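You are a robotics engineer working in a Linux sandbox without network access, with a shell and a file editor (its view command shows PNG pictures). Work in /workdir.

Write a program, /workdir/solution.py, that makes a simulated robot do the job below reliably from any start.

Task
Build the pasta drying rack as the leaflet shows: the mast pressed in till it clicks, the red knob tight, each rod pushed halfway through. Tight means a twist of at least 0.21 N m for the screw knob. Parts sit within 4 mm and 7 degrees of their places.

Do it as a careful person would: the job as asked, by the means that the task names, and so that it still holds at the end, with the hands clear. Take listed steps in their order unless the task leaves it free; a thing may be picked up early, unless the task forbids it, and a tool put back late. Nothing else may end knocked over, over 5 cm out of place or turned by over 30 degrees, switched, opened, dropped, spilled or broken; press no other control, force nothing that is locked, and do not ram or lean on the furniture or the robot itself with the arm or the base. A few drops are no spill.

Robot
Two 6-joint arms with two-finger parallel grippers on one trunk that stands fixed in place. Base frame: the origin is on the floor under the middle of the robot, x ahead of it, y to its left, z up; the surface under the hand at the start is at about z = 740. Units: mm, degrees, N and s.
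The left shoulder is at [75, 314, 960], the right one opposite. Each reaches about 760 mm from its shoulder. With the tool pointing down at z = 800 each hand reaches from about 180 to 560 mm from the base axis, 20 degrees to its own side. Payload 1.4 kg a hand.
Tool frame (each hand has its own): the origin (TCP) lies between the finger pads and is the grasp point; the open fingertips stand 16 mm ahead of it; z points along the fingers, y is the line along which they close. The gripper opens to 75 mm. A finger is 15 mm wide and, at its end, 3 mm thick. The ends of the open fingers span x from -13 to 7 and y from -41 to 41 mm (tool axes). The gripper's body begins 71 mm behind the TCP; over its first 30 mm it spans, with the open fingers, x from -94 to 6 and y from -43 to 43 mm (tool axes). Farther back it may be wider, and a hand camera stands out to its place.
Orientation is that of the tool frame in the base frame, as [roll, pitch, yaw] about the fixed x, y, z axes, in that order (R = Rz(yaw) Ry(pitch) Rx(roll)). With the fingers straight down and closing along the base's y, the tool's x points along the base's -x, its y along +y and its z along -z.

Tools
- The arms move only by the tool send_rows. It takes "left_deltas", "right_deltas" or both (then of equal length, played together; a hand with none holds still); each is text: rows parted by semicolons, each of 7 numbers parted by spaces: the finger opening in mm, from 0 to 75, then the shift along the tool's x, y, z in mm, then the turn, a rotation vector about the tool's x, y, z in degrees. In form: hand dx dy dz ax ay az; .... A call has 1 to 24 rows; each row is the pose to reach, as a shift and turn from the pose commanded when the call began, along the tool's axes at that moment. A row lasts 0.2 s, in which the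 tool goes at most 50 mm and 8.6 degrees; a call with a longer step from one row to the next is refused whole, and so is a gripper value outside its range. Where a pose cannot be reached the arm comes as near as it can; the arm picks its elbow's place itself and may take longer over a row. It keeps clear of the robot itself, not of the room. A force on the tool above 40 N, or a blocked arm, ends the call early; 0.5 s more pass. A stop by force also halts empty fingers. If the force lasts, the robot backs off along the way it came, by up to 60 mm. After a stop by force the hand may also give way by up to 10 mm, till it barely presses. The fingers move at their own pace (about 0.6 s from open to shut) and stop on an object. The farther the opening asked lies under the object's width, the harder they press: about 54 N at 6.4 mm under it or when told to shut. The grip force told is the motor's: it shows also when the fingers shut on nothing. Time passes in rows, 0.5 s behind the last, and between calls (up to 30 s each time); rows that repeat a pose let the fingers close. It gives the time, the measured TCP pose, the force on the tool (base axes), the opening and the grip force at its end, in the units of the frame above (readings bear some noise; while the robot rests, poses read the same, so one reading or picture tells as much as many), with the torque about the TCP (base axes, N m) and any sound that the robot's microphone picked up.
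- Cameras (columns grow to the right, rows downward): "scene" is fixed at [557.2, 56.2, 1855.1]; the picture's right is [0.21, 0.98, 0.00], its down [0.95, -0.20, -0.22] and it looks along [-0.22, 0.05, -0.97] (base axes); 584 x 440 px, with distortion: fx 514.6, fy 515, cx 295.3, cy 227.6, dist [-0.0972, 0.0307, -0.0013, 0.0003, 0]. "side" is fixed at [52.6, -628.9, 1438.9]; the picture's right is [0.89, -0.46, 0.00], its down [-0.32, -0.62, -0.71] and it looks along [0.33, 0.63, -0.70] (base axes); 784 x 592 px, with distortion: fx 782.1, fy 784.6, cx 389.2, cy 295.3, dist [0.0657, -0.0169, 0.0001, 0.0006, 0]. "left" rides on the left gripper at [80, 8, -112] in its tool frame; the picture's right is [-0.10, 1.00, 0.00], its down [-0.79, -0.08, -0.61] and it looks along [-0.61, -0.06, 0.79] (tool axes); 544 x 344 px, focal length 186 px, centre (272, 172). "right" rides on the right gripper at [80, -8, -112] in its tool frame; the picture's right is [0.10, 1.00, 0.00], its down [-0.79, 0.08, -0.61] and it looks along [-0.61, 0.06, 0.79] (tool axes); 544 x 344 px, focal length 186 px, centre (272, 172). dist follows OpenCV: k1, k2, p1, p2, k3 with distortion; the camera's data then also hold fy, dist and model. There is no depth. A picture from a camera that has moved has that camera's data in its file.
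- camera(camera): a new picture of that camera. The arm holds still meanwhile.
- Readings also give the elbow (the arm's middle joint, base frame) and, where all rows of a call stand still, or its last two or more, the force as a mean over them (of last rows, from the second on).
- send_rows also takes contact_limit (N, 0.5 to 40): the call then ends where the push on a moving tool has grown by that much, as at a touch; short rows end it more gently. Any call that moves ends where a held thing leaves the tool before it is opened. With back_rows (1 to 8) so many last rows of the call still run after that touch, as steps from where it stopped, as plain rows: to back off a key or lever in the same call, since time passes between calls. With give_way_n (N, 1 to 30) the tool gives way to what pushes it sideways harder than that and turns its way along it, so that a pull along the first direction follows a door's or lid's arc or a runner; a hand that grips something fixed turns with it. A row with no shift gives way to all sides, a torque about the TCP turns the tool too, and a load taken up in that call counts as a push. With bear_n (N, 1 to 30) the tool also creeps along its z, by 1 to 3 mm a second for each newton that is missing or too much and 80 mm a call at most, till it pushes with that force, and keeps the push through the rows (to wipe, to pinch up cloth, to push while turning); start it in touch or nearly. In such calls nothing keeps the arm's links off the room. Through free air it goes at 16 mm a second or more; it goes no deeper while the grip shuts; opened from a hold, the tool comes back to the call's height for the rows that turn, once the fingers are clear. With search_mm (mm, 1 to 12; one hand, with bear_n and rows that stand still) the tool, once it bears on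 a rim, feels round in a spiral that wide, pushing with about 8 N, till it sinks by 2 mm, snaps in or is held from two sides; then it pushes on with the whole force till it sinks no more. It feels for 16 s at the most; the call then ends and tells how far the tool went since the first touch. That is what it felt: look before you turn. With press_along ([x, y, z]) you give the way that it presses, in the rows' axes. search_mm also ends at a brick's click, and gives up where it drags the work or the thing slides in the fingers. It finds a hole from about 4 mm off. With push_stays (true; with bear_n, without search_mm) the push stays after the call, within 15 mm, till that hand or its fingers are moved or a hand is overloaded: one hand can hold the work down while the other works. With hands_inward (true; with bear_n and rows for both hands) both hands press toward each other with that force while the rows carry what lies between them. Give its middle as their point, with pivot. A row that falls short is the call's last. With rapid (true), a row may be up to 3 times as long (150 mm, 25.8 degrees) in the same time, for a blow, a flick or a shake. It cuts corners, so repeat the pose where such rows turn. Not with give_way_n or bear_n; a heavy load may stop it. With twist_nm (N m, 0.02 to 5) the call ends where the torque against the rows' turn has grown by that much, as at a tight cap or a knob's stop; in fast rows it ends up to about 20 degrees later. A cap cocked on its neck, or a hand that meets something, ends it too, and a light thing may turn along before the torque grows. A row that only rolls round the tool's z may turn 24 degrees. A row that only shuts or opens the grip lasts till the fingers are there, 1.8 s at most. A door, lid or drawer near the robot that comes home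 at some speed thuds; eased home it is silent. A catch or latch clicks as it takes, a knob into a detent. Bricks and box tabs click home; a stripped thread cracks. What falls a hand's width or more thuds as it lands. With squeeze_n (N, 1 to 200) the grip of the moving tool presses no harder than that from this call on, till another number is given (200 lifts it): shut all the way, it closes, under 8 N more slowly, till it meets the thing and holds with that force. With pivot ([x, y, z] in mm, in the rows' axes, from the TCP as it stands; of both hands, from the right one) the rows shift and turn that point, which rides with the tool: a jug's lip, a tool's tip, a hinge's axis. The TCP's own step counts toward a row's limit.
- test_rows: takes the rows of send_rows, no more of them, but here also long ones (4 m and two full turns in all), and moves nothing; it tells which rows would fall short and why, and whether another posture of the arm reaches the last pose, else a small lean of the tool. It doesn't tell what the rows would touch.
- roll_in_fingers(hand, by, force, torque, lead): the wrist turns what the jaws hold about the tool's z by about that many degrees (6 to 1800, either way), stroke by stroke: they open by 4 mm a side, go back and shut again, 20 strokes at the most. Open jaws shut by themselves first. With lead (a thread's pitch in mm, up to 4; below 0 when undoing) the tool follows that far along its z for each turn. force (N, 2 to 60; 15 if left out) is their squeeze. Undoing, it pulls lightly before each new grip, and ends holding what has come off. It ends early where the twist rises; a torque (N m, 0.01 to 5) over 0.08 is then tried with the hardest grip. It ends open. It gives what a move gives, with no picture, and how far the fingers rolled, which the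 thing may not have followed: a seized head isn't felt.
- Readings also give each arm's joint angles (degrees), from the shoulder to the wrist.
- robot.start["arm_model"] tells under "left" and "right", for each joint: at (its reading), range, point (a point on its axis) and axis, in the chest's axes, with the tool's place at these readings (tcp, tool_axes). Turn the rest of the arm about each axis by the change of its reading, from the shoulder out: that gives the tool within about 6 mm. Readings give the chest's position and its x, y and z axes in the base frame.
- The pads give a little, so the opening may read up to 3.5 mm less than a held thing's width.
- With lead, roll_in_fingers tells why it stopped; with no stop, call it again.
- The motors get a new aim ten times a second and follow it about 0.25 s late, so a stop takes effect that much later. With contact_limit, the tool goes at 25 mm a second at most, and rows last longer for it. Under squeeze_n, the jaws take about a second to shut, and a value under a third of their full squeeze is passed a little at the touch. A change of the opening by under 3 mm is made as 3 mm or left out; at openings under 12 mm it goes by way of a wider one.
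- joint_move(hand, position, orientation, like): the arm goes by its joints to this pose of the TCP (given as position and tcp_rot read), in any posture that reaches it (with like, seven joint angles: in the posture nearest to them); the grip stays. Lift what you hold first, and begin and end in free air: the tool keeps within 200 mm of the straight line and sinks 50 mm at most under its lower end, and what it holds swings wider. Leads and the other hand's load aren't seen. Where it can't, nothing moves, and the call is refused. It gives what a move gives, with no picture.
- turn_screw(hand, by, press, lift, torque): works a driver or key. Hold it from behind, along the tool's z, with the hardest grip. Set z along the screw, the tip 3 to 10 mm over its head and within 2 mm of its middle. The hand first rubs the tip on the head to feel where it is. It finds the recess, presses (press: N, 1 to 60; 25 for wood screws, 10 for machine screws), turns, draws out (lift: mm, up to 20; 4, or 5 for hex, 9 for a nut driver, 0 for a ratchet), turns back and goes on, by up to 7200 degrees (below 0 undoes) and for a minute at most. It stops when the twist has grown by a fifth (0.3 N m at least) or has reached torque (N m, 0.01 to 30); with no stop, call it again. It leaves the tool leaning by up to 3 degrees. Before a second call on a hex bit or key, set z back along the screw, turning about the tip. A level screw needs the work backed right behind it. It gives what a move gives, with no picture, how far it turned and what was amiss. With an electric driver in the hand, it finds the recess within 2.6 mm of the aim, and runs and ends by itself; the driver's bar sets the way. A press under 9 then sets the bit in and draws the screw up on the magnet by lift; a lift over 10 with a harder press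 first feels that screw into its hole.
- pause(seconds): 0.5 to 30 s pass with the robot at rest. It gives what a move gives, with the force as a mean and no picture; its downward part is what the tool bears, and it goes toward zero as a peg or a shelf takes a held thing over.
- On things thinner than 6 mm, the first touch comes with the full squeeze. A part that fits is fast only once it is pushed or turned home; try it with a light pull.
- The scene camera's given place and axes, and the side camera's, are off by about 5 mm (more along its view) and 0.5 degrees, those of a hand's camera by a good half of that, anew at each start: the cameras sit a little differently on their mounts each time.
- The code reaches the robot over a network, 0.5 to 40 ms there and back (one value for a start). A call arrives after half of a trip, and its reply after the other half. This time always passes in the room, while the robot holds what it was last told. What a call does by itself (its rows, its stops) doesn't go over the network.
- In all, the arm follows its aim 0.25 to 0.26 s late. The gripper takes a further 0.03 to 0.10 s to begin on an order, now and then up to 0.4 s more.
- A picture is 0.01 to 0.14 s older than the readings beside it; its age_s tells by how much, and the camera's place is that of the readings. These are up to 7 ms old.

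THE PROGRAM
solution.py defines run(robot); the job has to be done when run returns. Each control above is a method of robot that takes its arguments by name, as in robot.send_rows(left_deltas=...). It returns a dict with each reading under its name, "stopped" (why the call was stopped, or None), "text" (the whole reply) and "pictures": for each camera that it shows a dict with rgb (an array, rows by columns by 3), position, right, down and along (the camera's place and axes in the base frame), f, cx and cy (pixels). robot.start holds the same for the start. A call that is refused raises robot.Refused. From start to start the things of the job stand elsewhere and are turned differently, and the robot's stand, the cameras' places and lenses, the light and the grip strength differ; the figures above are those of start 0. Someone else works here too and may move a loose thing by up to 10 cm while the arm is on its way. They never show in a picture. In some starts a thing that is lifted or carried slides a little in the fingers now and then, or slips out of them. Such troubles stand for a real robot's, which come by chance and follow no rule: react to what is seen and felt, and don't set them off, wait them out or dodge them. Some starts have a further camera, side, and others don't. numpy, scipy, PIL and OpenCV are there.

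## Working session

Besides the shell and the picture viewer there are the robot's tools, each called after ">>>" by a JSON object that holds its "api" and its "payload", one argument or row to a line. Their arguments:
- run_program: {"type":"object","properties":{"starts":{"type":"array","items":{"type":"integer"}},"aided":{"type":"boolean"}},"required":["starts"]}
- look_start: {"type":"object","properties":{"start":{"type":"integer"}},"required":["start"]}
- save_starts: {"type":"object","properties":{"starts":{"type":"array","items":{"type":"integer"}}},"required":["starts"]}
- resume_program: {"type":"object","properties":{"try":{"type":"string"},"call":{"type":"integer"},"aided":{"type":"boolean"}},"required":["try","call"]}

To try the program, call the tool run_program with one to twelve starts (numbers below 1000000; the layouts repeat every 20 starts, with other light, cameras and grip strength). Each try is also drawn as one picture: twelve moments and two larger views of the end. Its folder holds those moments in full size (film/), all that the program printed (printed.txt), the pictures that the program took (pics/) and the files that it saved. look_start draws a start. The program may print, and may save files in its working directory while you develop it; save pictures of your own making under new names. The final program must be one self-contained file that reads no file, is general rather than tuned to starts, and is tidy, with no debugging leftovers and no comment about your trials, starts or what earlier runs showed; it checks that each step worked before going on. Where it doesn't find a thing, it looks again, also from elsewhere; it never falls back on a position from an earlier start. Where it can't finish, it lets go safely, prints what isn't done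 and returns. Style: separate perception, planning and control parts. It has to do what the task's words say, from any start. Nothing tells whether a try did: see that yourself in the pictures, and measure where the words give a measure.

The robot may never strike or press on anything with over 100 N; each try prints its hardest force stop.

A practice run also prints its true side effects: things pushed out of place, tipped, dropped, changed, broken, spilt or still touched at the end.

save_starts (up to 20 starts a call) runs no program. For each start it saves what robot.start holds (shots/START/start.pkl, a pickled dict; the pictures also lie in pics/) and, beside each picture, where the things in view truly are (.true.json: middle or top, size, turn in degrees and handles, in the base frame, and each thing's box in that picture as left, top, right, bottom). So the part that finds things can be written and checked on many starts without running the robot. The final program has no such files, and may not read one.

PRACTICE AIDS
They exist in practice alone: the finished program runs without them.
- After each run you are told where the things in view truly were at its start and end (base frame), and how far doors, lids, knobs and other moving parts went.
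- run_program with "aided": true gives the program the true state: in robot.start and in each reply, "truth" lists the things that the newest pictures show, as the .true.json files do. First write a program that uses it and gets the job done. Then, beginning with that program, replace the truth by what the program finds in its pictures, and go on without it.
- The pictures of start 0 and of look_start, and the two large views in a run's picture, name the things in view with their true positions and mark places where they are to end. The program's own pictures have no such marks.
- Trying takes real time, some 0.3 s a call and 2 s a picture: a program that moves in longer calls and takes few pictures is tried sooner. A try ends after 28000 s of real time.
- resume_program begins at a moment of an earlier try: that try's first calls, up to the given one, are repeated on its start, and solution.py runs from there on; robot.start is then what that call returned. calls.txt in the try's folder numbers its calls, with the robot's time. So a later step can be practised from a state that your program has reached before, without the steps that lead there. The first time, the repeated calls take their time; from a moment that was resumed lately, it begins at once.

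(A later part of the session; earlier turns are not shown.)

```bash
cd /workdir && grep -v "STATE\|trials" runs/027_start72/log.txt | cut -c1-190 | awk '$1>=62 && $1<=275' | grep -v " pic .*sup [01]\.[09][0-9]/[0-9]* $"
```

```text
  62  101.0 at grip [-2.24 0.21 -1.94 -0.02 0.12 0.12]
  63  102.3 grip width 27.60 28.00
  65  104.1 in hand [0.98 1.18 -2.06 -0.19 0.54 0.71] [0.95 37.00]
  65  104.1 approach mast left -10.61 stop 0.00 [531.76 -49.12 824.30] [-0.10 -0.96 -0.25]
  67  111.1 doubts [0.51 0.70 1.24]
  70  116.7   pic 0069_left sup 0.92/428 rod:0.67/58
  70  116.7 in hand [-0.27 -0.42 0.68 -0.09 -0.70 0.05] [0.89 37.00 0.87 53.00]
  70  116.7   align True 32.48 [-4.81 1.12 0.00 -0.26 -0.53 0.71] [0.31 0.25]
  74  120.5   pic 0073_left sup 0.84/382 rod:0.71/38 rod:0.79/47 rod:0.52/46 rod:0.67/46
  74  120.5 in hand [0.11 0.00 0.41 -0.12 0.07 -0.06] [0.92 37.00 0.92 60.00]
  74  120.5   align True 4.67 [0.78 0.47 0.00 0.06 0.06 0.13] [0.26 0.21]
  81  125.5   pic 0080_left sup 0.85/385 rod:0.71/41 rod:0.74/46 rod:0.54/46
  81  125.5 in hand [-0.23 -0.07 0.64 -0.03 -0.18 -0.14] [0.95 37.00 0.91 58.00]
  81  125.5   align True 6.30 [2.27 0.96 0.00 0.03 -0.60 0.06] [0.26 0.20]
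  87  129.8   pic 0086_left sup 0.83/376 rod:0.79/33 rod:0.64/47 rod:0.61/46 rod:0.67/45
  87  129.8 in hand [0.35 -0.06 -0.21 0.16 0.10 0.03] [0.95 37.00 1.00 61.00]
  87  129.8   align True 2.87 [0.14 -1.29 0.00 0.48 0.03 -0.68] [0.24 0.19]
  89  132.9   push 0.0 N left 14.50 [-0.71 -1.05 0.00 -0.57 0.03 0.24] [0.17 1.00 0.31 -1.30 1.66 -0.19]
  90  134.3   push 0.0 N left 13.22 [2.07 -1.61 0.00 -0.14 -0.17 -0.25] [-0.11 1.66 -0.79 -1.81 0.95 0.66]
  91  135.7   push 1.5 N left 5.47 [0.66 -1.90 0.00 -0.32 0.26 -0.09] [0.30 1.39 -0.42 -0.96 -0.99 0.41]
  92  137.6   push 8.0 N left -2.78 [1.17 -1.77 -0.00 -0.36 0.26 -0.14] [0.63 3.21 2.05 2.94 -2.43 -0.87]
  93  139.1   push 14.0 N left -1.37 [2.13 0.07 0.00 0.33 -0.19 -0.30] [0.54 2.96 3.28 6.40 -5.94 -0.76]
  94  140.7   push 18.0 N left -3.39 [1.86 -1.06 -0.00 0.50 0.03 -0.37] [0.61 4.62 3.73 10.00 -10.21 -0.83]
  95  142.9 !! stops so far: 1 | stopped in row 6 (left hand): the arm was blocked; the commanded pose is now the measured one
  98  147.2 SETBACK at 'press the mast in': the mast doesn't click  ['attempt', 'raise_mast', 'mount', 'press']
 100  148.9 approach mast left -9.79 stop 0.00 [530.09 -50.39 824.79] [-0.11 -0.96 -0.26]
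 101  152.9 doubts [0.48 0.65 1.20]
 104  158.1 in hand [-0.02 -0.06 -0.29 0.13 0.27 0.08] [0.95 37.00 0.98 62.00]
 104  158.1   align True 28.41 [-3.10 1.32 0.00 0.25 0.34 -0.05] [0.21 0.26]
 112  164.8   pic 0111_left sup 0.81/378 rod:0.69/36 rod:0.71/48 rod:0.52/46 rod:0.53/45
 112  164.8 in hand [0.18 -0.05 0.45 -0.11 0.23 -0.13] [1.00 37.00 0.99 70.00]
 112  164.8   align True 5.56 [1.84 -0.42 0.00 0.31 -0.12 -0.39] [0.19 0.23]
 119  169.8   pic 0118_left sup 0.81/376 rod:0.77/30 rod:0.52/48 rod:0.72/46 rod:0.47/45
 119  169.8 in hand [0.06 -0.03 0.07 0.10 -0.07 0.03] [0.95 37.00 1.00 72.00]
 119  169.8   align True 3.18 [0.23 -1.21 0.00 -0.01 0.38 -0.23] [0.18 0.23]
 121  172.9   push 0.0 N left 14.84 [1.15 -1.25 0.00 -0.03 0.04 -0.04] [0.39 1.13 0.33 -1.56 1.98 -0.63]
 122  174.2   push 0.0 N left 10.60 [1.02 -0.32 0.00 0.23 -0.32 -0.23] [0.49 1.25 -1.21 -1.37 1.55 0.63]
 123  176.0   push 8.0 N left -3.68 [0.54 -1.91 -0.00 0.26 0.98 -0.07] [0.62 2.87 0.68 4.24 -3.48 -0.48]
 124  177.9   push 14.0 N left -7.07 [1.35 -2.38 -0.00 -0.56 0.03 -0.38] [0.54 5.51 2.38 5.72 -6.13 -1.02]
 125  179.6   push 18.0 N left -3.98 [2.17 -0.48 -0.00 0.54 -0.20 -0.45] [0.57 4.37 4.05 8.81 -10.34 -1.20]
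 126  181.9 !! stops so far: 2 | stopped in row 6 (left hand): the arm was blocked; the commanded pose is now the measured one
 129  185.9 SETBACK at 'press the mast in': the mast doesn't click  ['attempt', 'raise_mast', 'mount', 'press']
 134  196.7   pic 0134_scene sup 1.00/1147 mast:0.73/11
 134  196.7 set down mast -7.16 [444.41 65.33 754.00]
 136  202.0 in hand [-0.20 0.07 -1.87 -0.02 0.74 0.10] [0.97 37.00]
 142  209.0 take mast left -16.36 [-7.13 0.00 74.07] [-0.18 -0.19 -0.97]
 147  214.4 at grip [-0.89 1.02 -0.54 -0.26 0.29 0.40]
 148  215.6 grip width 27.60 28.00
 150  217.3 in hand [-1.25 0.11 -1.84 -0.07 0.26 0.09] [1.00 37.00]
 150  217.3 approach mast left -10.11 stop 0.00 [530.58 -48.24 824.62] [-0.10 -0.96 -0.26]
 152  225.1 doubts [0.48 0.67 1.22]
 155  230.2 in hand [3.25 -0.10 2.34 0.32 0.30 0.16] [0.97 37.00 1.00 64.00]
 155  230.2   align True 28.96 [1.08 -2.46 0.00 -0.58 0.41 -0.59] [0.21 0.28]
 161  235.1   pic 0160_left sup 0.87/394 rod:0.70/46 rod:0.70/46 rod:0.60/45
 161  235.1 in hand [0.14 -0.02 0.54 -0.17 -0.08 -0.12] [0.95 37.00 1.00 75.00]
 161  235.1   align True 3.94 [-0.47 1.07 0.00 0.26 0.68 0.55] [0.19 0.22]
 164  238.9   push 0.0 N left 15.16 [-1.03 1.91 0.00 0.30 0.11 0.11] [0.38 0.92 -0.94 -1.74 1.82 0.33]
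 165  240.2   push 0.0 N left 12.99 [1.36 0.46 0.00 -0.18 -0.53 -0.13] [-0.13 1.34 0.54 -1.36 1.16 0.27]
 166  241.6   push 1.5 N left 12.36 [1.46 0.05 0.00 -0.13 -0.41 -0.26] [-0.27 1.88 0.91 1.04 -1.36 1.23]
 167  242.9   push 3.0 N left 12.04 [0.69 0.83 0.00 -0.08 -0.43 -0.22] [-0.10 2.35 1.35 -0.15 -2.27 1.12]
 169  242.9   pic 0168_left sup 0.80/364 rod:0.72/25 rod:0.32/47 rod:0.65/46 rod:0.76/46
 169  242.9 in hand [-0.26 0.02 -0.25 -0.03 0.00 0.06] [0.94 32.00 0.97 70.00]
 170  245.6   push 8.0 N left 1.70 [0.70 -0.05 0.00 1.10 1.94 0.80] [0.15 0.73 1.03 5.36 -1.95 -0.28]
 171  247.8   push 14.0 N left -2.85 [1.53 -1.65 -0.00 -0.40 -0.33 -0.60] [0.42 5.68 2.26 6.10 -6.42 -0.67]
 172  249.5   push 18.0 N left 0.32 [2.95 -0.11 -0.00 0.66 -0.54 -0.76] [0.29 4.74 3.88 8.80 -10.61 -0.93]
 173  251.8 !! stops so far: 3 | stopped in row 6 (left hand): the arm was blocked; the commanded pose is now the measured one
 173  251.8 SOUND heard: snap ['stopped', 'text', 't', 'heard', 'stops so far', 'stopped in row 6 (left hand)', 'pictures']
 179  256.2   pic 0178_left sup 0.85/369 rod:0.61/18 rod:0.57/14 rod:0.24/37
 179  256.2 released mast -0.74 [0.29 0.03 0.00 -0.09 0.30 0.37] [0.91 64.00 0.99 87.00]
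 179  256.2 DONE press the mast in
 179  256.2 goal [410.00 60.00] 100.56 from [529.82 -53.33 755.51] 84.19 ['knob'] ((-8.07379521678419), 'right')
 179  256.2 take knob left -5.38 [-1.61 1.63 24.41] [0.31 -0.21 -0.93]
 187  271.3 at grip [0.14 0.58 0.32 -0.58 0.02 0.09]
 188  272.9 grip width 30.80 31.60
 190  274.6 in hand [-1.30 -0.24 -0.38 0.37 -1.22 -0.15] [1.00 26.00]
 190  274.6 set down knob -3.43 [473.84 220.00 740.00]
 192  278.7 in hand [-0.57 -0.04 0.70 0.07 -1.73 -0.04] [1.00 25.00]
 202  292.0   pic 0202_right sup 0.92/420 rod:0.73/59
 206  296.9 at grip [-6.29 -3.62 1.13 0.44 0.90 1.16]
 207  298.7 SETBACK at 'set the rack within reach': the fingers didn't get round the mast  ['attempt', 'place_rack', 'slide', 'close_on']
 209  300.1 goal [410.00 60.00] 100.56 from [532.75 -54.37 755.51] 84.33 [] ((-7.8567165395700185), 'right')
 211  302.0   pic 0211_right sup 0.90/420 rod:0.46/26
 215  306.8 at grip [-5.90 -4.25 -6.59 0.24 2.35 1.71]
 216  308.6 SETBACK at 'set the rack within reach': the fingers didn't get round the mast  ['attempt', 'place_rack', 'slide', 'close_on']
 221  318.5 goal [410.00 60.00] 100.56 from [531.25 -53.50 755.50] 85.06 [] ((-7.704218466289785), 'right')
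 223  323.1   pic 0223_right sup 0.93/405 rod:0.74/57
 227  328.0 at grip [-7.08 -4.43 -0.51 0.04 0.98 0.77]
 228  329.8 SETBACK at 'set the rack within reach': the fingers didn't get round the mast  ['attempt', 'place_rack', 'slide', 'close_on']
 230  331.3 goal [410.00 60.00] 100.56 from [529.50 -53.74 755.50] 85.32 [] ((-7.618693908242751), 'right')
 232  333.2   pic 0232_right sup 0.91/432 rod:0.62/24
 236  337.9 at grip [-1.97 -1.35 -1.46 1.38 0.85 2.13]
 237  339.2 grip width 27.80 28
 237  339.2   slide [-119.99 113.99 -0.50 0.13 0.09 14.61] 7.00
 238  341.8   slide [-80.94 93.24 0.00 0.00 0.00 10.35] 7.51
 239  344.1   slide [-39.78 64.12 0.00 0.00 0.00 5.46] 6.42
 240  346.5   slide [-12.29 35.62 0.00 0.00 0.00 2.85] 7.95
 241  348.6   slide [3.24 13.54 0.00 0.00 0.00 1.96] 10.94
 242  350.9 !! stops so far: 4 | stopped in row 6 (right hand): the arm was blocked; the commanded pose is now the measured one
 243  351.6 SETBACK at 'set the rack within reach': stopped in row 6 (right hand): the arm was blocked; the commanded pose is now the measured one  ['attempt', 'place_rack', 'slide', 'line',
 249  360.7 goal [410.00 60.00] 100.56 from [405.56 54.95 755.00] 102.91 [] ((-7.593283857418426), 'right')
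 251  365.8   pic 0251_right sup 0.92/546 colla:0.55/20 long :0.54/39
 255  370.1 at grip [0.92 -1.13 0.05 -0.56 0.31 -0.23]
 256  371.2 grip width 27.60 28
 256  371.2   slide [3.77 4.23 -0.19 0.06 -0.01 -2.70] 7.00
 260  374.8   pic 0260_right sup 0.90/556 colla:0.62/21 long :0.57/40
 260  374.8 DONE set the rack within reach
 260  374.8 take short block left -5.67 [-42.41 0.01 18.22] [0.59 -0.49 -0.64]
 262  379.7   pic 0262_left sup 0.94/681 rod:0.60/62
 267  385.0 at grip [0.65 -0.99 0.62 1.07 1.29 -0.07]
 268  386.2 grip width 35.60 36.00
 270  387.9   pic 0270_left sup 0.96/619 rod:0.77/61
 270  387.9 in hand [-0.91 -0.04 -0.72 -0.11 -0.09 0.18] [1.00 24.00]
 270  387.9 approach short block left -2.22 stop 0.00 [396.15 94.97 937.25] [0.17 -0.73 -0.67]
 272  397.7 doubts [0.72 0.93 1.52]
 275  401.9 in hand [1.24 1.15 -2.26 -1.32 0.01 -0.56] [1.00 24.00 1.00 56.00]
 275  401.9   align True 48.53 [-2.15 0.53 0.00 0.83 0.02 1.96] [0.27 0.33]
```

```bash
cd /workdir && sed -n 1,260p src/g_grasps.py
```

```text
# =====================================================================================
# Planning: grips, and where a gripped part can be taken
# =====================================================================================

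HOVER, RISE = 45.0, 28.0
TILTS = np.array([-44, -35, -25, -15, -5, 5, 15, 22, 29, 35, 40, 45, 50, 55])
HOPELESS = -50


def tool_axes(azimuth, tilt):
    """The tool pointing down, then leaning by tilt so that it points toward the azimuth."""
    return rot_z(azimuth) @ rot_y(180 - tilt)


def bearing(side, point):
    """The direction from a shoulder to a point."""
    return heading(point[:2] - SHOULDERS[side][:2, 3])


def stations(body):
    """Where a lying part may be gripped: (way along it from its middle, drawback)."""
    upright = abs(body.pose[2, 2]) > 0.7
    if body.kind == "mast":
        return [(z - MAST_LENGTH / 2, abs(z - 140) / 25) for z in (45, 75, 105, 130, 150)]
    if body.kind == "rod":
        return [(s * sign, drawback) for s, drawback in ((0, 0), (45, 1), (56, 0), (105, 2), (116, 4)) for sign in (1, -1)][1:]
    if body.kind in BLOCK_LENGTH:
        end = BLOCK_LENGTH[body.kind] / 2
        return [(s * sign, s / 30) for s in sorted({0, 16, 26, 34, end - 8}) for sign in ((1, -1) if s else (1,))]
    return [(0, 0)] if upright or body.kind == "spacer" else [(1, 0)]


class Grips(collections.namedtuple("Grips", "poses widths worths")):
    """Tool poses in a part's frame, with the part's width between the fingers and what each grip is worth."""

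    def only(self, chosen):
        return Grips(*(column[chosen] for column in self))

    def rated(self, merits):
        return Grips(self.poses, self.widths, self.worths + merits).only(self.worths + merits > HOPELESS)


def grips_from_above(body):
    """Ways to grip a lying part."""
    pose, size = body.pose, body.shape.size
    corners, upright = place(pose, body.shape.corners), abs(pose[2, 2]) > 0.7
    along = pose[:3, 0 if upright or body.kind in BLOCK_LENGTH else 2]
    step = 180 if not upright or body.kind in BLOCK_LENGTH else 90 if body.kind == "spacer" else 15
    top = corners[:, 2].max() - TABLE_Z
    depth = {"rod": max(top - 15, 1.5), "collar": 1.3, "knob": 7.0}.get(body.kind, 3.5)
    rows = []
    for azimuth, (way, drawback), tilt in itertools.product(heading(along) + np.arange(0, 360, step), stations(body), TILTS):
        axes = tool_axes(azimuth, tilt)
        corner = np.clip(tilt / 4 - 1.5, -9, 6)
        sunk = -min(place(axes, [(6 - corner, 0, 0), (-9 - corner, 0, 0)])[:, 2])
        for height in (depth, top - 10) if not -30 < tilt < 50 and top - 10 > depth + 4 else (depth,):
            tip = np.r_[(body.middle + way * along)[:2], TABLE_Z + height + sunk]
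            width = size[np.abs(axes[:3, 1] @ pose[:3, :3]).argmax()]
            rows.append((shift(*tip) @ axes @ shift(-corner, 0, -16), width, -drawback - 4 * (height > depth)))
    tools, widths, worths = map(np.array, zip(*rows))
    return Grips(inverse(pose) @ tools, widths, worths)


def open_width(width):
    return min(MAX_OPENING, width + (22 if width > 20 else 13))


class Destination:
    """Where a part is to go: for each variant, the poses that it passes, from hovering to seated.

    It has to be carried through the least of them; it may meet what is in touch.
    """

    def __init__(self, poses, touch=(), least=None, worths=None, base=None):
        self.base, self.touch = base or Frame(shift()), list(touch)
        self.local = inverse(self.base.pose) @ np.asarray(poses)
        self.least = self.local.shape[1] if least is None else least
        self.worths = np.zeros(len(self.local)) if worths is None else np.asarray(worths)

    @property
    def poses(self):
        return self.base.pose @ self.local

    def ease(self, hand, angles):
        """What each row of the arm's postures is worth."""
        return -0.7 * slackness(angles[:, -1])


Plan = collections.namedtuple("Plan", "score side grip width variant reached")


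def best_of(plans):
    return max(filter(None, plans), default=None, key=lambda plan: plan.score)


def merit(leeway, clearance):
    """What the room left to the joints (degrees) and round the arm (mm) is worth."""
    worth = -20 * np.exp(-leeway / 6) - 16 * np.exp(-np.clip(clearance, 0, None) / 5)
    return np.where((leeway > 1.5) & (clearance > 0), worth, 2 * HOPELESS)


def merits_along(room, tools, opening):
    """For each row of tool poses, how well the empty hand can go through them."""
    angles = room.hand.angles_for(tools)
    leeway, clearance = room.hand.leeway(angles).min(1), np.full(len(tools), -1.0)
    if (leeway > 1.5).any():
        clearance[leeway > 1.5] = room.clearance(angles[leeway > 1.5], opening, floor=False).reshape(-1, tools.shape[1]).min(1)
    return merit(leeway, clearance) - 0.7 * slackness(angles[:, 0])


def way_up(tools):
    """The three poses by which a hand leaves the table: straight up at first, then also away from the robot's stand."""
    hovers = shift(0, 0, HOVER) @ tools
    hovers[..., 0, 3] += np.clip(230 - hovers[..., 0, 3], 0, HOVER)
    return np.stack([tools, shift(0, 0, RISE) @ tools, hovers], -3)


def pick_merits(room, tools, widths):
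    """For each tool pose, how well the arm can come down to it and lift a part."""
    merits, widths = np.zeros(len(tools)), np.broadcast_to(widths, len(tools))
    for width in np.unique(widths):
        merits[widths == width] = merits_along(room, way_up(tools[widths == width]), open_width(width))
    return merits


def graspability(rooms, body, gone=(), also=()):
    """What the best grip on a lying part is worth, with some bodies gone and others added."""
    grips = grips_from_above(body)
    return max((pick_merits(room.without(gone, also), body.pose @ grips.poses, grips.widths) + grips.worths).max() for room in rooms)


def hindrance(rooms, body, neighbours):
    """The neighbour that has to go before the lying part can be gripped well; None if it doesn't depend on them."""
    near = [one for one in neighbours if 0 < np.linalg.norm(one.middle - body.middle) < 220]
    if not near or graspability(rooms, body, near) < max(graspability(rooms, body) + 8, HOPELESS):
        return None
    return max(near, key=lambda one: graspability(rooms, body, [one]) - np.linalg.norm(one.middle - body.middle) / 50)


def best_delivery(room, body, grips, destination, batches=12):
    """The best pair of a grip and a variant of the destination. None if none will do."""
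    hand, least = room.hand, destination.least
    angles = hand.angles_for(destination.poses[None] @ grips.poses[:, None, None]).reshape(-1, destination.poses.shape[1], 6)
    grip_of, variant_of = np.divmod(np.arange(len(angles)), len(destination.poses))
    leeway = np.minimum.accumulate(hand.leeway(angles), axis=1)
    worths = grips.worths[grip_of] + destination.worths[variant_of] + destination.ease(hand, angles)
    hopes = merit(leeway[:, least - 1], FAR) + worths
    order = np.argsort(-hopes)
    best = Plan(1.8 * HOPELESS, *[None] * 5)
    for batch in np.split(order[:100 * batches], range(100, min(len(order), 100 * batches), 100)):
        batch = batch[hopes[batch] > best.score + 0.5]
        if not len(batch):
            break
        clearance = room.clearance(angles[batch, least - 1], grips.widths[grip_of[batch]].max() + 4, floor=False)
        bounds = merit(leeway[batch, least - 1], clearance) + worths[batch]
        for k, bound in sorted(zip(batch, bounds), key=lambda pair: -pair[1])[:25]:
            if bound > best.score + 0.5:
                grip, width = grips.poses[grip_of[k]], grips.widths[grip_of[k]]
                clearance = room.clearance(angles[k], width + 4, load_balls(body, inverse(grip)), destination.touch, False)
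                merits = merit(leeway[k], np.minimum.accumulate(clearance))[least - 1:]
                merits = merits - 3.0 * np.arange(len(merits))[::-1] + worths[k]
                if merits.max() > best.score:
                    best = Plan(merits.max(), hand.side, grip, width, variant_of[k], least + merits.argmax())
    return best if best.side else None


def best_plan(rooms, body, destination):
    """The best way, with either arm, to take a lying part to the destination in one go."""
    grips = grips_from_above(body)
    return best_of(best_delivery(room.without([body]), body, grips.rated(pick_merits(room, body.pose @ grips.poses, grips.widths)),
                                 destination) for room in rooms)


def free_spots(table, bodies):
    """Places on the table that have some room round them."""
    low, high = np.maximum(table[0] + 50, (230, -500)), np.minimum(table[1] - 50, (640, 560))
    spots = np.stack(np.meshgrid(*(np.arange(a, b, 40) for a, b in zip(low, high)), TABLE_Z + 8), -1).reshape(-1, 3)
    gaps = [solid.clearance(place(inverse(body.pose), spots)) for body in bodies if body.kind not in ("table", "walls")
            for solid in body.shape.solids]
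    return spots[np.min(gaps, 0) > 45]


def inland(table, body, poses):
    """How far within the table's edges the body would lie at the poses."""
    corners = body.shape.corners @ np.swapaxes(poses[..., :2, :3], -1, -2) + poses[..., None, :2, 3]
    return np.minimum(corners - table[0], table[1] - corners).min((-2, -1))


def onward_offers(room, body, lie, spots, destination, table):
    """(worth, x, y, yaw) for places from which this arm can take the part to the destination, with flat and with steep grips."""
    sample, offers = body.at(lie.at(0, 0, 0)), []
    grips = grips_from_above(sample)
    lens_heights = (sample.pose @ grips.poses @ (*tool_balls("left", 0)[-1, :3], 1))[:, 2] - TABLE_Z
    grips = grips.rated(merit(90, lens_heights - 19))
    leans = np.digitize(-(sample.pose @ grips.poses)[:, 2, 0], np.sin(np.radians([-30, -10, 25])))
    for plan in filter(None, (best_delivery(room, sample, grips.only(leans == lean), destination, 4) for lean in np.unique(leans))):
        azimuth, offs = heading(-(sample.pose @ plan.grip)[:3, 0]), (0, -30, 30, -65, 65)
        options = [(*spot[:2], bearing(plan.side, spot) + off - azimuth) for spot in spots for off in offs]
        poses = np.array([lie.at(*option) for option in options])
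        merits = pick_merits(room, poses @ plan.grip, plan.width) + 2 * HOPELESS * (inland(table, body, poses) < 20)
        best = merits.reshape(len(spots), -1).argmax(1) + len(offs) * np.arange(len(spots))
        offers += sorted((merits[k] + plan.score, *options[k]) for k in best if merits[k] > HOPELESS)[-30:]
    return offers


def table_lie(kind):
    return next(lie for lie in LIES if lie.kind == kind and lie.lift == 0)


def staging(rooms, body, destination, table, keep_clear=()):
    """Places on the table for a part to wait: best those from which it can go to the destination, then those near them."""
    lie, rooms = table_lie(body.kind), [room.without([body], keep_clear) for room in rooms]
    spots = free_spots(table, rooms[0].bodies)
    offers = [offer for room in rooms if destination and len(spots) for offer in onward_offers(room, body, lie, spots, destination, table)]
    if not (offers if destination else len(spots)):
        return None
    offers = sorted(offers, reverse=True)[:120]
    ideal = offers[0][1:3] if offers else (500, 300)
    distances = np.linalg.norm(spots[:, :2] - ideal, axis=1)
    offers += [(-45 * bool(offers) - distances[k] / 25, *spots[k, :2], bearing("left", spots[k]) + off)
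               for k in np.argsort(distances)[::3] for off in np.arange(0, lie.period or 1, 60)]
    alike = [(yaw, rot_z(roll)) for yaw in np.arange(0, 360, lie.period or 90) for roll in range(0, 360, 90 if body.kind == "mast" else 360)]
    poses = np.array([lie.at(x, y, yaw + extra) @ roll for _, x, y, yaw in offers for extra, roll in alike])
    worths, safe = np.repeat([offer[0] for offer in offers], len(alike)), inland(table, body, poses) > 19
    return Destination(np.stack([shift(0, 0, HOVER) @ poses, poses], 1)[safe], worths=worths[safe]) if safe.any() else None


Drag = collections.namedtuple("Drag", "score side tool way force bumps")


def hooking_tools(body, azimuth):
    """Poses at which the shut fingertips reach toward the azimuth, to just behind a lying part or onto its top.

    Each comes with the force to bear down with, and with its drawback.
    """
    corners, ahead, rows = place(body.pose, body.shape.corners), rot_z(azimuth)[:2, 0], []
    rim, top = ConvexHull(corners[:, :2]).equations, corners[:, 2].max()
    edge = np.min(-(rim[:, :2] @ body.middle[:2] + rim[:, 2]) / np.maximum(rim[:, :2] @ ahead, 1e-6))
    for tilt, roll in itertools.product((-30, -15, 0, 15, 25, 35, 45, 55, 62, 67), range(-135, 181, 45)):
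        overhang, axes = max(tilt + 40 * (abs(roll) > 90), 0), tool_axes(azimuth, tilt) @ rot_z(roll) @ shift(0, 0, -16)
        if overhang < 63:
            behind = body.middle[:2] + ahead * (edge + 12 + overhang / 8 + 6 * (abs(roll) > 90))
            rows.append((shift(*behind, max(top - 9, TABLE_Z + 7)) @ axes, 0.0, overhang / 8))
        if tilt > 40 and abs(roll) == 90:
            rows += [(shift(*body.middle[:2] + ahead * way, top + 1.5) @ axes, 3.0, 20 - way / 4) for way in (edge - 6, 0)]
    return map(np.array, zip(*rows))


def best_drag(rooms, body, table, loose):
    """The best way to draw a part that can't be gripped to where it can. The loose parts that it would bump into have to go first."""
    drags, things = [], [one for one in rooms[0].bodies if one is not body and one.kind not in ("table", "walls")]
    for askew, length in itertools.product(np.arange(0, 360, 22.5), (70, 120)):
        azimuth = heading(body.pose[:2, 0] + body.pose[:2, 2]) + askew
        way = -length * rot_z(azimuth)[:3, 0]
        end, (tools, forces, drawbacks) = body.at(shift(*way) @ body.pose), hooking_tools(body, azimuth)
        bumps = in_the_way(swept(body, end.pose), things, 6)
        if inland(table, body, end.pose) < min(inland(table, body, body.pose), 20) or not set(bumps) <= set(loose):
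            continue
```

```bash
cd /workdir && sed -n 260,480p src/g_grasps.py
```

```text
            continue
        steps, others = [shift(0, 0, RISE), shift(), shift(*way / 2), shift(*way), shift(*way + RISE * EZ)], [body, *bumps]
        merits = np.array([merits_along(room.without(others), np.stack([step @ tools for step in steps], 1), 0) for room in rooms])
        arm, tool = np.unravel_index((merits - drawbacks).argmax(), merits.shape)
        if merits[arm, tool] > HOPELESS and all(graspability(rooms, one) > HOPELESS for one in bumps):
            score = merits[arm, tool] - drawbacks[tool] + max(graspability(rooms, end, others), -45) - length / 50 - 8 * len(bumps)
            score -= abs(wrapped(askew, 90)) / 2.5 * (body.shape.size.max() > 50)
            drags.append(Drag(score, rooms[arm].hand.side, tools[tool], way, forces[tool], bumps))
    return best_of(drags)


def viewpoints(room, mount, target, way, count=36):
    """Postures from which the hand's camera looks at the target from all sorts of sides, the likelier ones first."""
    hand = room.hand
    axes = np.array([tool_axes(azimuth, tilt) @ rot_z(roll) for azimuth in range(0, 360, 15) for tilt in range(-30, 106, 15)
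                     for roll in (-90, -45, 0, 45, 90)])
    spots = np.array([(15, 0, 60), (25, 0, 100), (20, 0, 160), (40, 0, 230), (35, 75, 30), (35, -75, 30), (20, 100, 80),
                      (20, -100, 80), (20, 150, 140), (20, -150, 140)])
    angles = hand.angles_for(shift(*target) @ axes[:, None] @ np.array([shift(*-spot) for spot in spots])).reshape(-1, 6)
    angles = np.vstack([hand.angles, angles[hand.leeway(angles) > 6]])
    cameras = hand.pose_at(angles) @ mount
    local, rays = (inverse(cameras) @ (*target, 1))[:, :3], target - cameras[:, :3, 3]
    costs = 2 * np.log(np.linalg.norm(rays, axis=1)) - 0.5 * unit(rays) @ way + 0.3 * np.abs(local[:, :2] / local[:, 2:]).max(1)
    costs += np.minimum(travel(angles, hand.angles), 300) / 1000 + np.exp(-hand.leeway(angles) / 6)
    order = np.argsort(costs)
    order = order[(np.abs(local[order, :2]) < local[order, 2:] * (1.0, 0.62)).all(1)][:2400]
    order = order[room.clearance(angles[order], hand.opening) > TRANSIT_MARGIN + 3] if len(order) else order
    sides = np.round(unit(rays[order]) * 4.5)
    firsts = np.sort(np.unique(sides, axis=0, return_index=True)[1])
    return angles[np.union1d(order[firsts][:count], order[order == 0])]


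# =====================================================================================
# Planning: the rack
# =====================================================================================

STACK = ["short block", "spacer", "medium block", "spacer", "long block", "collar", "knob"]
SEATS = SHOULDER + np.cumsum([0] + [SHAPES[kind].size[2] for kind in STACK[:-1]])
BUILT_RACK = (Shape(WOOD).add_solid(box(both(70), both(70), (0, FOOT_HEIGHT))).add_solid(drum(20, (0, 340)))
              .add_solid(drum(70, (180, 305))))
FIRST_STROKE, KNOB_GRIP, SNAP_FORCE = 60.0, 19.0, 22.0


class Socket(Destination):
    """A destination on or in a base part, which the part first meets this deep before it is home."""

    def __init__(self, base, depth, poses, touch, least=None):
        super().__init__(poses, touch, least, base=base)
        self.depth = depth

    def ease(self, hand, angles):
        return -4 * slackness(angles[:, 1])


class PressFit(Socket):
    """An upright socket that takes a firm push, under which the wrist must not bend too far."""

    def ease(self, hand, angles):
        points, axes = joint_lines(hand.parent.pose @ links(np.nan_to_num(angles[:, -1])))
        bends = np.abs((cross(self.base.middle - points, EZ * SNAP_FORCE / 1000) * axes).sum(-1) / JOINT_STIFFNESS)
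        return super().ease(hand, angles) - np.maximum(bends.max(-1) - 10, 0)


def flipped(kind):
    """The part upside down in the same room."""
    return shift(0, 0, SHAPES[kind].size[2]) @ rot_x(180)


def into_foot(foot):
    heights = FOOT_HEIGHT + np.array([35, 5, -TENON])
    return PressFit(foot, TENON, [[foot.pose @ shift(0, 0, z) @ rot_z(yaw) for z in heights] for yaw in range(0, 360, 90)], [foot])


def onto_mast(mast, level, yaws, touch):
    """Down the mast to a seat. The last stretch may be left to the part's weight if the hand has no room for it."""
    kind, seat = STACK[level], SEATS[level]
    depth = (MAST_LENGTH if seat >= SHAFT_TOP else SHAFT_TOP) - seat
    if kind == "knob":
        steps = [shift(0, 0, MAST_LENGTH + 22), shift(0, 0, seat), shift(0, 0, seat) @ rot_z(-FIRST_STROKE)]
        return Socket(mast, depth, [[mast.pose @ step @ rot_z(yaw) for step in steps] for yaw in yaws], touch)
    last = np.arange(min(45, (SHAFT_TOP - seat - 26) // 15 * 15), 0, -15)
    heights = np.r_[MAST_LENGTH + 22, MAST_LENGTH, max(seat, SHAFT_TOP - 26), seat + last, seat]
    poses = [[mast.pose @ shift(0, 0, z) @ rot_z(yaw) @ flip for z in heights] for yaw in yaws for flip in (shift(), flipped(kind))]
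    return Socket(mast, depth, poses, touch, 4)


def rod_hole(block, end):
    """The frame of a rod hole's middle, with z through it."""
    return block.pose @ shift(end * (BLOCK_LENGTH[block.kind] / 2 - ROD_HOLE_INSET), 0, BLOCK_HEIGHT / 2) @ rot_x(90)


def through_block(block, end, touch):
    """A rod goes halfway through the hole, from either side, either end first and rolled any way."""
    ways = np.array([-ROD_LENGTH - 18 - 25, -ROD_LENGTH - 10, -0.75 * ROD_LENGTH, -ROD_LENGTH / 2])
    poses = [[rod_hole(block, end) @ rot_x(side) @ rot_z(roll) @ shift(0, 0, way) @ flip for way in ways]
             for side in (0, 180) for roll in range(0, 360, 15) for flip in (shift(), flipped("rod"))]
    return Socket(block, ROD_LENGTH / 2 + 18, poses, touch)


class Joint:
    """A part's straight way home, which rides on the base part. Places on it are told by the way that is left.

    The way may be laid aside, along the part's x and y, to feel for the hole.
    """

    def __init__(self, part, socket, plan):
        poses = socket.local[plan.variant]
        self.part, self.base, self.depth, self.start = part, socket.base, socket.depth, poses[0]
        self.side, self.grip, self.aside = plan.side, plan.grip, np.zeros(2)
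        span = (poses[-1] - poses[0])[:3, 3]
        self.length, self.local_way = np.linalg.norm(span), unit(span)
        self.stop = (poses[-1] - poses[plan.reached - 1])[:3, 3] @ self.local_way
        self.nose = EZ * part.shape.size[2] * (self.start[:3, 2] @ span > 0)

    @property
    def way(self):
        return self.base.pose[:3, :3] @ self.local_way

    @property
    def sideways(self):
        return abs(self.way[2]) < 0.5

    def pose(self, left):
        return self.base.pose @ shift(*self.local_way * (self.length - left)) @ self.start @ shift(*self.aside, 0)

    def tool(self, left):
        return self.pose(left) @ inverse(self.part.offset)

    @property
    def tip(self):
        """The nose in the tool frame."""
        return place(self.part.offset, self.nose)

    @property
    def left(self):
        return (place(self.pose(0), self.nose) - place(self.part.pose, self.nose)) @ self.way

    @property
    def miss(self):
        """How the part's nose lies off the way, along and about the part's axes."""
        return difference(inverse(self.pose(self.left) @ shift(*self.nose)) @ self.part.pose @ shift(*self.nose), shift())


def swept(body, end):
    """The body at places all along its way to the end."""
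    return [body.at(blend(body.pose, end, share)) for share in np.linspace(0, 1, 12)]


def in_the_way(sweep, bodies, margin=14.0):
    """Those of the bodies that the sweep of a lying part comes nearer to than the margin and than it was at first."""
    corners = place(sweep[0].pose, sweep[0].shape.corners)[:, :2]
    rim = corners[ConvexHull(corners).vertices]
    rim = np.vstack([np.linspace(a, b, int(np.linalg.norm(b - a) / 12) + 2) for a, b in zip(rim, np.roll(rim, 1, 0))])
    rim = place(inverse(sweep[0].pose), [(*spot, TABLE_Z + height) for spot in rim for height in (4, 16)])
    points = np.array([place(step.pose, rim) for step in sweep])
    gaps = [np.min([solid.clearance(place(inverse(body.pose), points)).min(1) for solid in body.shape.solids], 0) for body in bodies]
    return [body for body, gap in zip(bodies, gaps) if gap.min() < min(margin, gap[0] - 1.5)]


def work_places(foot, table, loose, fixed):
    """Poses for the foot at which the left arm reaches blocks that lie both ways, and the right arm the rods: best first."""
    options = []
    for x, y, side in itertools.product(range(330, 500, 20), range(-20, 121, 20), (0, 1)):
        yaw = wrapped(bearing("left", np.array([x, y])) + 45 - heading(foot.pose[:3, 0]), 90)
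        yaw -= side * 90 * np.sign(yaw)
        pose = shift(x, y, TABLE_Z) @ rot_z(heading(foot.pose[:3, 0]) + yaw)
        if abs(yaw) < 56 and place(pose, foot.shape.corners)[:, 0].min() > table[0, 0] + 12:
            reach = np.linalg.norm(pose[:2, 3] - SHOULDERS["left"][:2, 3])
            cost = ((reach - 405) / 30) ** 2 + ((y - 25) / 45) ** 2 + np.linalg.norm(pose[:3, 3] - foot.pose[:3, 3]) / 150
            options.append((cost + abs(yaw) / 60, pose))
    options.sort(key=lambda option: option[0])
    rated = []
    for cost, pose in options[:50]:
        sweep = swept(foot, pose)
        if not in_the_way(sweep, fixed, 8):
            rated.append((cost + sum(1.5 + 4 * (part.kind == "rod") for part in in_the_way(sweep, loose)), pose))
    return [pose for _, pose in sorted(rated, key=lambda option: option[0])]


def best_slide(rooms, rack, goal):
    """The best grip on the standing mast by which to slide the rack till the foot is at the goal: a plan in the foot's frame."""
    foot, plans = rack[0], []
    options = list(itertools.product(range(0, 360, 90), (70, 78, 86, 95, -60, -70, -80, -90), (90, 110, 130, 150)))
    grips = np.array([shift(0, 0, z) @ tool_axes(azimuth, tilt) @ shift(0, 0, -3) for azimuth, tilt, z in options])
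    near = np.stack([foot.pose @ grips, foot.pose @ grips @ shift(0, 0, -HOVER)], 1)
    far = np.stack([blend(foot.pose, goal, share) @ grips for share in (0.33, 0.67, 1)] + [goal @ grips @ shift(0, 0, -HOVER)], 1)
    for room in rooms:
        merits = merits_along(room, near, open_width(28)) + merits_along(room.without(rack), far, open_width(28))
        merits -= np.array(options)[:, 2] / 20
        plans.append(merits.max() > HOPELESS and Plan(merits.max(), room.hand.side, grips[merits.argmax()], 28, 0, 0))
    return best_of(plans)


class Stroke(collections.namedtuple("Stroke", "score side azimuths tilt")):
    """How a leaning hand goes round the knob's axis: the azimuths in the order that tightens it."""

    def tools(self, knob, azimuths=None):
        axis = shift(*place(knob.pose, (0, 0, KNOB_GRIP)))
        return np.array([axis @ tool_axes(azimuth, self.tilt) @ shift(0, 0, -8)
                         for azimuth in (self.azimuths if azimuths is None else azimuths)])


def best_stroke(rooms, knob):
    """The stroke that screws the knob down in the least time."""
    strokes = []
    for room, tilt in itertools.product(rooms, range(24, 61, 4)):
        whole = Stroke(0, room.hand.side, bearing(room.hand.side, knob.middle) + np.arange(64, -65, -4), tilt)
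        tools = whole.tools(knob)
        merits = merits_along(room, np.stack([shift(0, 0, -7) @ tools, shift(0, 0, 2) @ tools], 1), open_width(32))
        steps = np.abs(np.diff(np.nan_to_num(room.hand.angles_for(tools)), axis=0)).max(1)
        times = np.r_[0, np.cumsum(np.maximum(steps / 9, 0.57))] * 0.4
        for first, last in itertools.combinations(range(len(tools)), 2):
            if last - first >= 10 and merits[first:last + 1].min() > -12:
                score = 4 * (last - first) / (times[last] - times[first] + 4) + merits[first:last + 1].mean() / 10 - tilt / 40
                strokes.append(whole._replace(score=score, azimuths=whole.azimuths[first:last + 1]))
    return best_of(strokes)
```

```bash
cd /workdir && for r in runs/02[5-7]_start* runs/01[0-9]_start* runs/02[0-4]_start*; do [ -f $r/log.txt ] && { echo "== $r: $(grep -m1 'approach mast' $r/log.txt | cut -c13-)"; grep -E "push (8|14|18|22|25|28)\.0|SOUND heard: snap|blocked" $r/log.txt | awk '$1<200' | cut -c1-130 | tail -2; }; done 2>/dev/null | head -90
```

```text
== runs/025_start0: approach mast left -6.72 stop 0.00 [339.80 59.09 899.78] [-0.03 -0.91 -0.41]
  45   78.8 SOUND heard: snap ['stopped', 'text', 't', 'heard', 'pictures']
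  45   78.8   push 14.0 N left 1.92 [4.63 -0.52 0.00 -0.21 -0.93 -0.50] [0.37 3.10 2.68 6.03 -7.27 -0.38]
== runs/025_start1: approach mast left -12.80 stop 0.00 [290.35 -86.80 855.98] [0.07 -0.91 -0.41]
  40   80.7 SOUND heard: snap ['stopped', 'text', 't', 'heard', 'pictures']
  40   80.7   push 14.0 N left -0.90 [0.57 1.60 0.00 0.45 -0.36 0.09] [-0.00 4.76 2.95 12.25 -2.63 -0.64]
== runs/025_start2: approach mast left -8.96 stop 0.00 [415.64 -59.53 882.35] [-0.29 -0.87 -0.40]
  56   96.7 SOUND heard: snap ['stopped', 'text', 't', 'heard', 'pictures']
  56   96.7   push 22.0 N left 4.45 [5.38 2.60 0.00 0.73 -0.87 -0.45] [-0.24 5.27 4.35 8.55 -16.82 -0.20]
== runs/025_start3: approach mast left -11.61 stop 0.00 [555.77 -25.61 880.74] [0.95 0.29 -0.08]
  92  142.4 !! stops so far: 2 | stopped in row 6 (left hand): the arm was blocked; the commanded pose is now the measured one
  92  142.4 SOUND heard: snap ['stopped', 'text', 't', 'heard', 'stops so far', 'stopped in row 6 (left hand)', 'pictures']
== runs/025_start4: approach mast left -9.74 stop 0.00 [416.05 25.14 855.32] [0.96 0.14 -0.25]
  50   89.3 SOUND heard: snap ['stopped', 'text', 't', 'heard', 'pictures']
  50   89.3   push 22.0 N left -3.45 [-2.31 -5.33 -0.00 -0.48 0.35 -1.14] [0.55 6.68 3.27 16.51 7.04 -0.29]
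== runs/025_start5: approach mast right -5.47 stop 0.00 [496.39 -112.90 882.74] [0.82 -0.41 -0.39]
  71  112.1 SOUND heard: snap ['stopped', 'text', 't', 'heard', 'pictures']
  71  112.1   push 18.0 N left -1.65 [1.06 -0.54 0.00 -0.20 -0.15 -0.06] [-0.25 4.36 3.52 11.24 -10.06 0.88]
== runs/026_start1: 
== runs/026_start11: 
== runs/026_start16: 
== runs/026_start5: 
== runs/027_start66: approach mast left -15.27 stop 0.00 [578.29 -24.62 878.85] [0.04 -0.99 0.09]
  75  117.6 SOUND heard: snap ['stopped', 'text', 't', 'heard', 'pictures']
  75  117.6   push 18.0 N left -0.75 [0.92 -1.37 -0.00 -0.45 -0.13 -0.44] [0.22 7.86 4.10 11.68 2.85 0.47]
== runs/027_start67: approach mast left -5.20 stop 0.00 [367.95 -49.70 856.07] [0.91 0.04 -0.41]
  56  102.6 SOUND heard: snap ['stopped', 'text', 't', 'heard', 'pictures']
  56  102.6   push 14.0 N left -1.31 [-0.50 -1.01 0.00 0.17 -0.29 -0.01] [0.30 5.23 3.42 6.78 6.05 0.59]
== runs/027_start68: approach mast left -4.75 stop 0.00 [438.02 31.22 854.94] [0.88 0.26 -0.40]
  41   75.1 SOUND heard: snap ['stopped', 'text', 't', 'heard', 'pictures']
  41   75.1   push 18.0 N left -0.46 [-0.11 0.45 -0.00 0.35 -0.24 0.02] [0.29 6.09 2.98 10.45 10.14 0.43]
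== runs/027_start69: approach mast left -14.24 stop 0.00 [491.12 -86.87 880.15] [0.98 0.17 0.10]
  46   83.3 SOUND heard: snap ['stopped', 'text', 't', 'heard', 'pictures']
  46   83.3   push 18.0 N left -0.65 [-1.23 -5.22 0.00 -0.08 -0.00 -0.88] [0.61 5.75 3.35 13.13 -3.80 -0.24]
== runs/027_start70: approach mast left -18.09 stop 0.00 [459.19 74.01 900.75] [0.95 -0.19 -0.23]
  61  104.2 SOUND heard: snap ['stopped', 'text', 't', 'heard', 'pictures']
  61  104.2   push 14.0 N left -5.46 [-2.19 -4.95 -0.00 -0.38 0.10 -1.35] [0.33 4.46 3.39 14.82 -0.32 0.73]
== runs/027_start71: approach mast right -11.89 stop 0.00 [600.03 -83.66 882.08] [0.56 0.72 -0.41]
  85  131.2 !! stops so far: 1 | stopped in row 6 (right hand): the arm was blocked; the commanded pose is now the measured one
  85  131.2 SOUND heard: snap ['stopped', 'text', 't', 'heard', 'stops so far', 'stopped in row 6 (right hand)', 'pictures']
== runs/027_start72: approach mast left -10.61 stop 0.00 [531.76 -49.12 824.30] [-0.10 -0.96 -0.25]
 173  251.8 !! stops so far: 3 | stopped in row 6 (left hand): the arm was blocked; the commanded pose is now the measured one
 173  251.8 SOUND heard: snap ['stopped', 'text', 't', 'heard', 'stops so far', 'stopped in row 6 (left hand)', 'pictures']
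== runs/027_start73: approach mast left -9.13 stop 0.00 [364.13 -97.09 881.11] [0.97 -0.08 -0.24]
  60  123.8 !! stops so far: 1 | stopped in row 4 (left hand): the arm was blocked; the commanded pose is now the measured one
  60  123.8 SOUND heard: snap ['stopped', 'text', 't', 'heard', 'stops so far', 'stopped in row 4 (left hand)', 'pictures']
== runs/027_start74: approach mast left -10.69 stop 0.00 [359.07 57.10 900.80] [0.96 0.16 -0.24]
  56  103.6   push 14.0 N left 1.58 [0.12 -2.09 0.00 0.04 -0.63 0.10] [0.10 3.74 3.41 6.88 6.34 0.40]
  57  104.3 SOUND heard: snap ['stopped', 'text', 't', 'heard', 'pictures']
== runs/027_start75: approach mast right -11.95 stop 0.00 [532.09 -91.49 880.88] [0.68 -0.61 -0.40]
  67  114.9 SOUND heard: snap ['stopped', 'text', 't', 'heard', 'pictures']
  67  114.9   push 18.0 N left -1.76 [3.14 -4.20 -0.00 -0.78 -0.64 -0.32] [0.27 6.84 2.96 4.01 -13.74 -0.78]
== runs/027_start76: approach mast left -18.37 stop 0.00 [467.04 -31.33 880.67] [0.82 -0.52 -0.25]
 100  142.2 !! stops so far: 1 | stopped in row 7 (left hand): the arm was blocked; the commanded pose is now the measured one
 100  142.2 SOUND heard: snap ['stopped', 'text', 't', 'heard', 'stops so far', 'stopped in row 7 (left hand)', 'pictures']
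== runs/027_start77: approach mast left -10.74 stop 0.00 [358.77 81.04 860.69] [-0.38 -0.67 -0.63]
  63  116.9 SOUND heard: snap ['stopped', 'text', 't', 'heard', 'pictures']
  63  116.9   push 18.0 N left 1.74 [-0.67 2.53 0.00 0.31 -0.38 0.43] [-0.08 4.58 1.07 -6.32 -14.79 0.58]
== runs/010_start0: 
  52   80.9 SOUND heard: snap ['stopped', 'text', 't', 'heard', 'pictures']
== runs/010_start8: 
  54   92.1 SOUND heard: snap ['stopped', 'text', 't', 'heard', 'pictures']
  55   94.2 !! stops so far: 1 | stopped in row 5 (left hand): the arm was blocked; the commanded pose is now the measured one
== runs/011_start0: approach mast left -0.47 stop 0.00 [340.73 58.97 876.79] [-0.04 -0.96 -0.26]
  51   81.7 SOUND heard: snap ['stopped', 'text', 't', 'heard', 'pictures']
  51   81.7   push 25.0 N left 3.23 [2.38 -2.63 0.00 -0.22 -0.02 -0.59] [0.75 4.11 4.88 11.80 -15.15 -0.82]
== runs/011_start8: approach mast left -0.10 stop 0.00 [436.24 36.78 877.70] [0.27 -0.93 -0.24]
== runs/012_start0: 
== runs/013_start0: 
== runs/014_start0: approach mast left -3.27 stop 0.00 [338.24 57.73 880.60] [-0.04 -0.97 -0.25]
  40   76.2 SOUND heard: snap ['stopped', 'text', 't', 'heard', 'pictures']
  40   76.2   push 22.0 N left 5.01 [2.42 0.81 0.00 0.41 -0.17 -0.43] [0.47 3.33 3.93 12.48 -13.04 -0.84]
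== runs/014_start8: approach mast left -3.48 stop 0.00 [432.15 27.74 855.66] [0.88 0.26 -0.39]
  50   84.4 SOUND heard: snap ['stopped', 'text', 't', 'heard', 'pictures']
  50   84.4   push 18.0 N left -0.90 [-0.23 -0.10 -0.00 0.21 -0.15 0.05] [0.60 6.03 2.93 10.32 10.43 -0.21]
== runs/015_start0: 
== runs/016_start0: 
== runs/017_start0: 
== runs/018_start0: 
== runs/019_start0: 
== runs/020_start0: 
== runs/021_start0: 
== runs/022_start0: 
```

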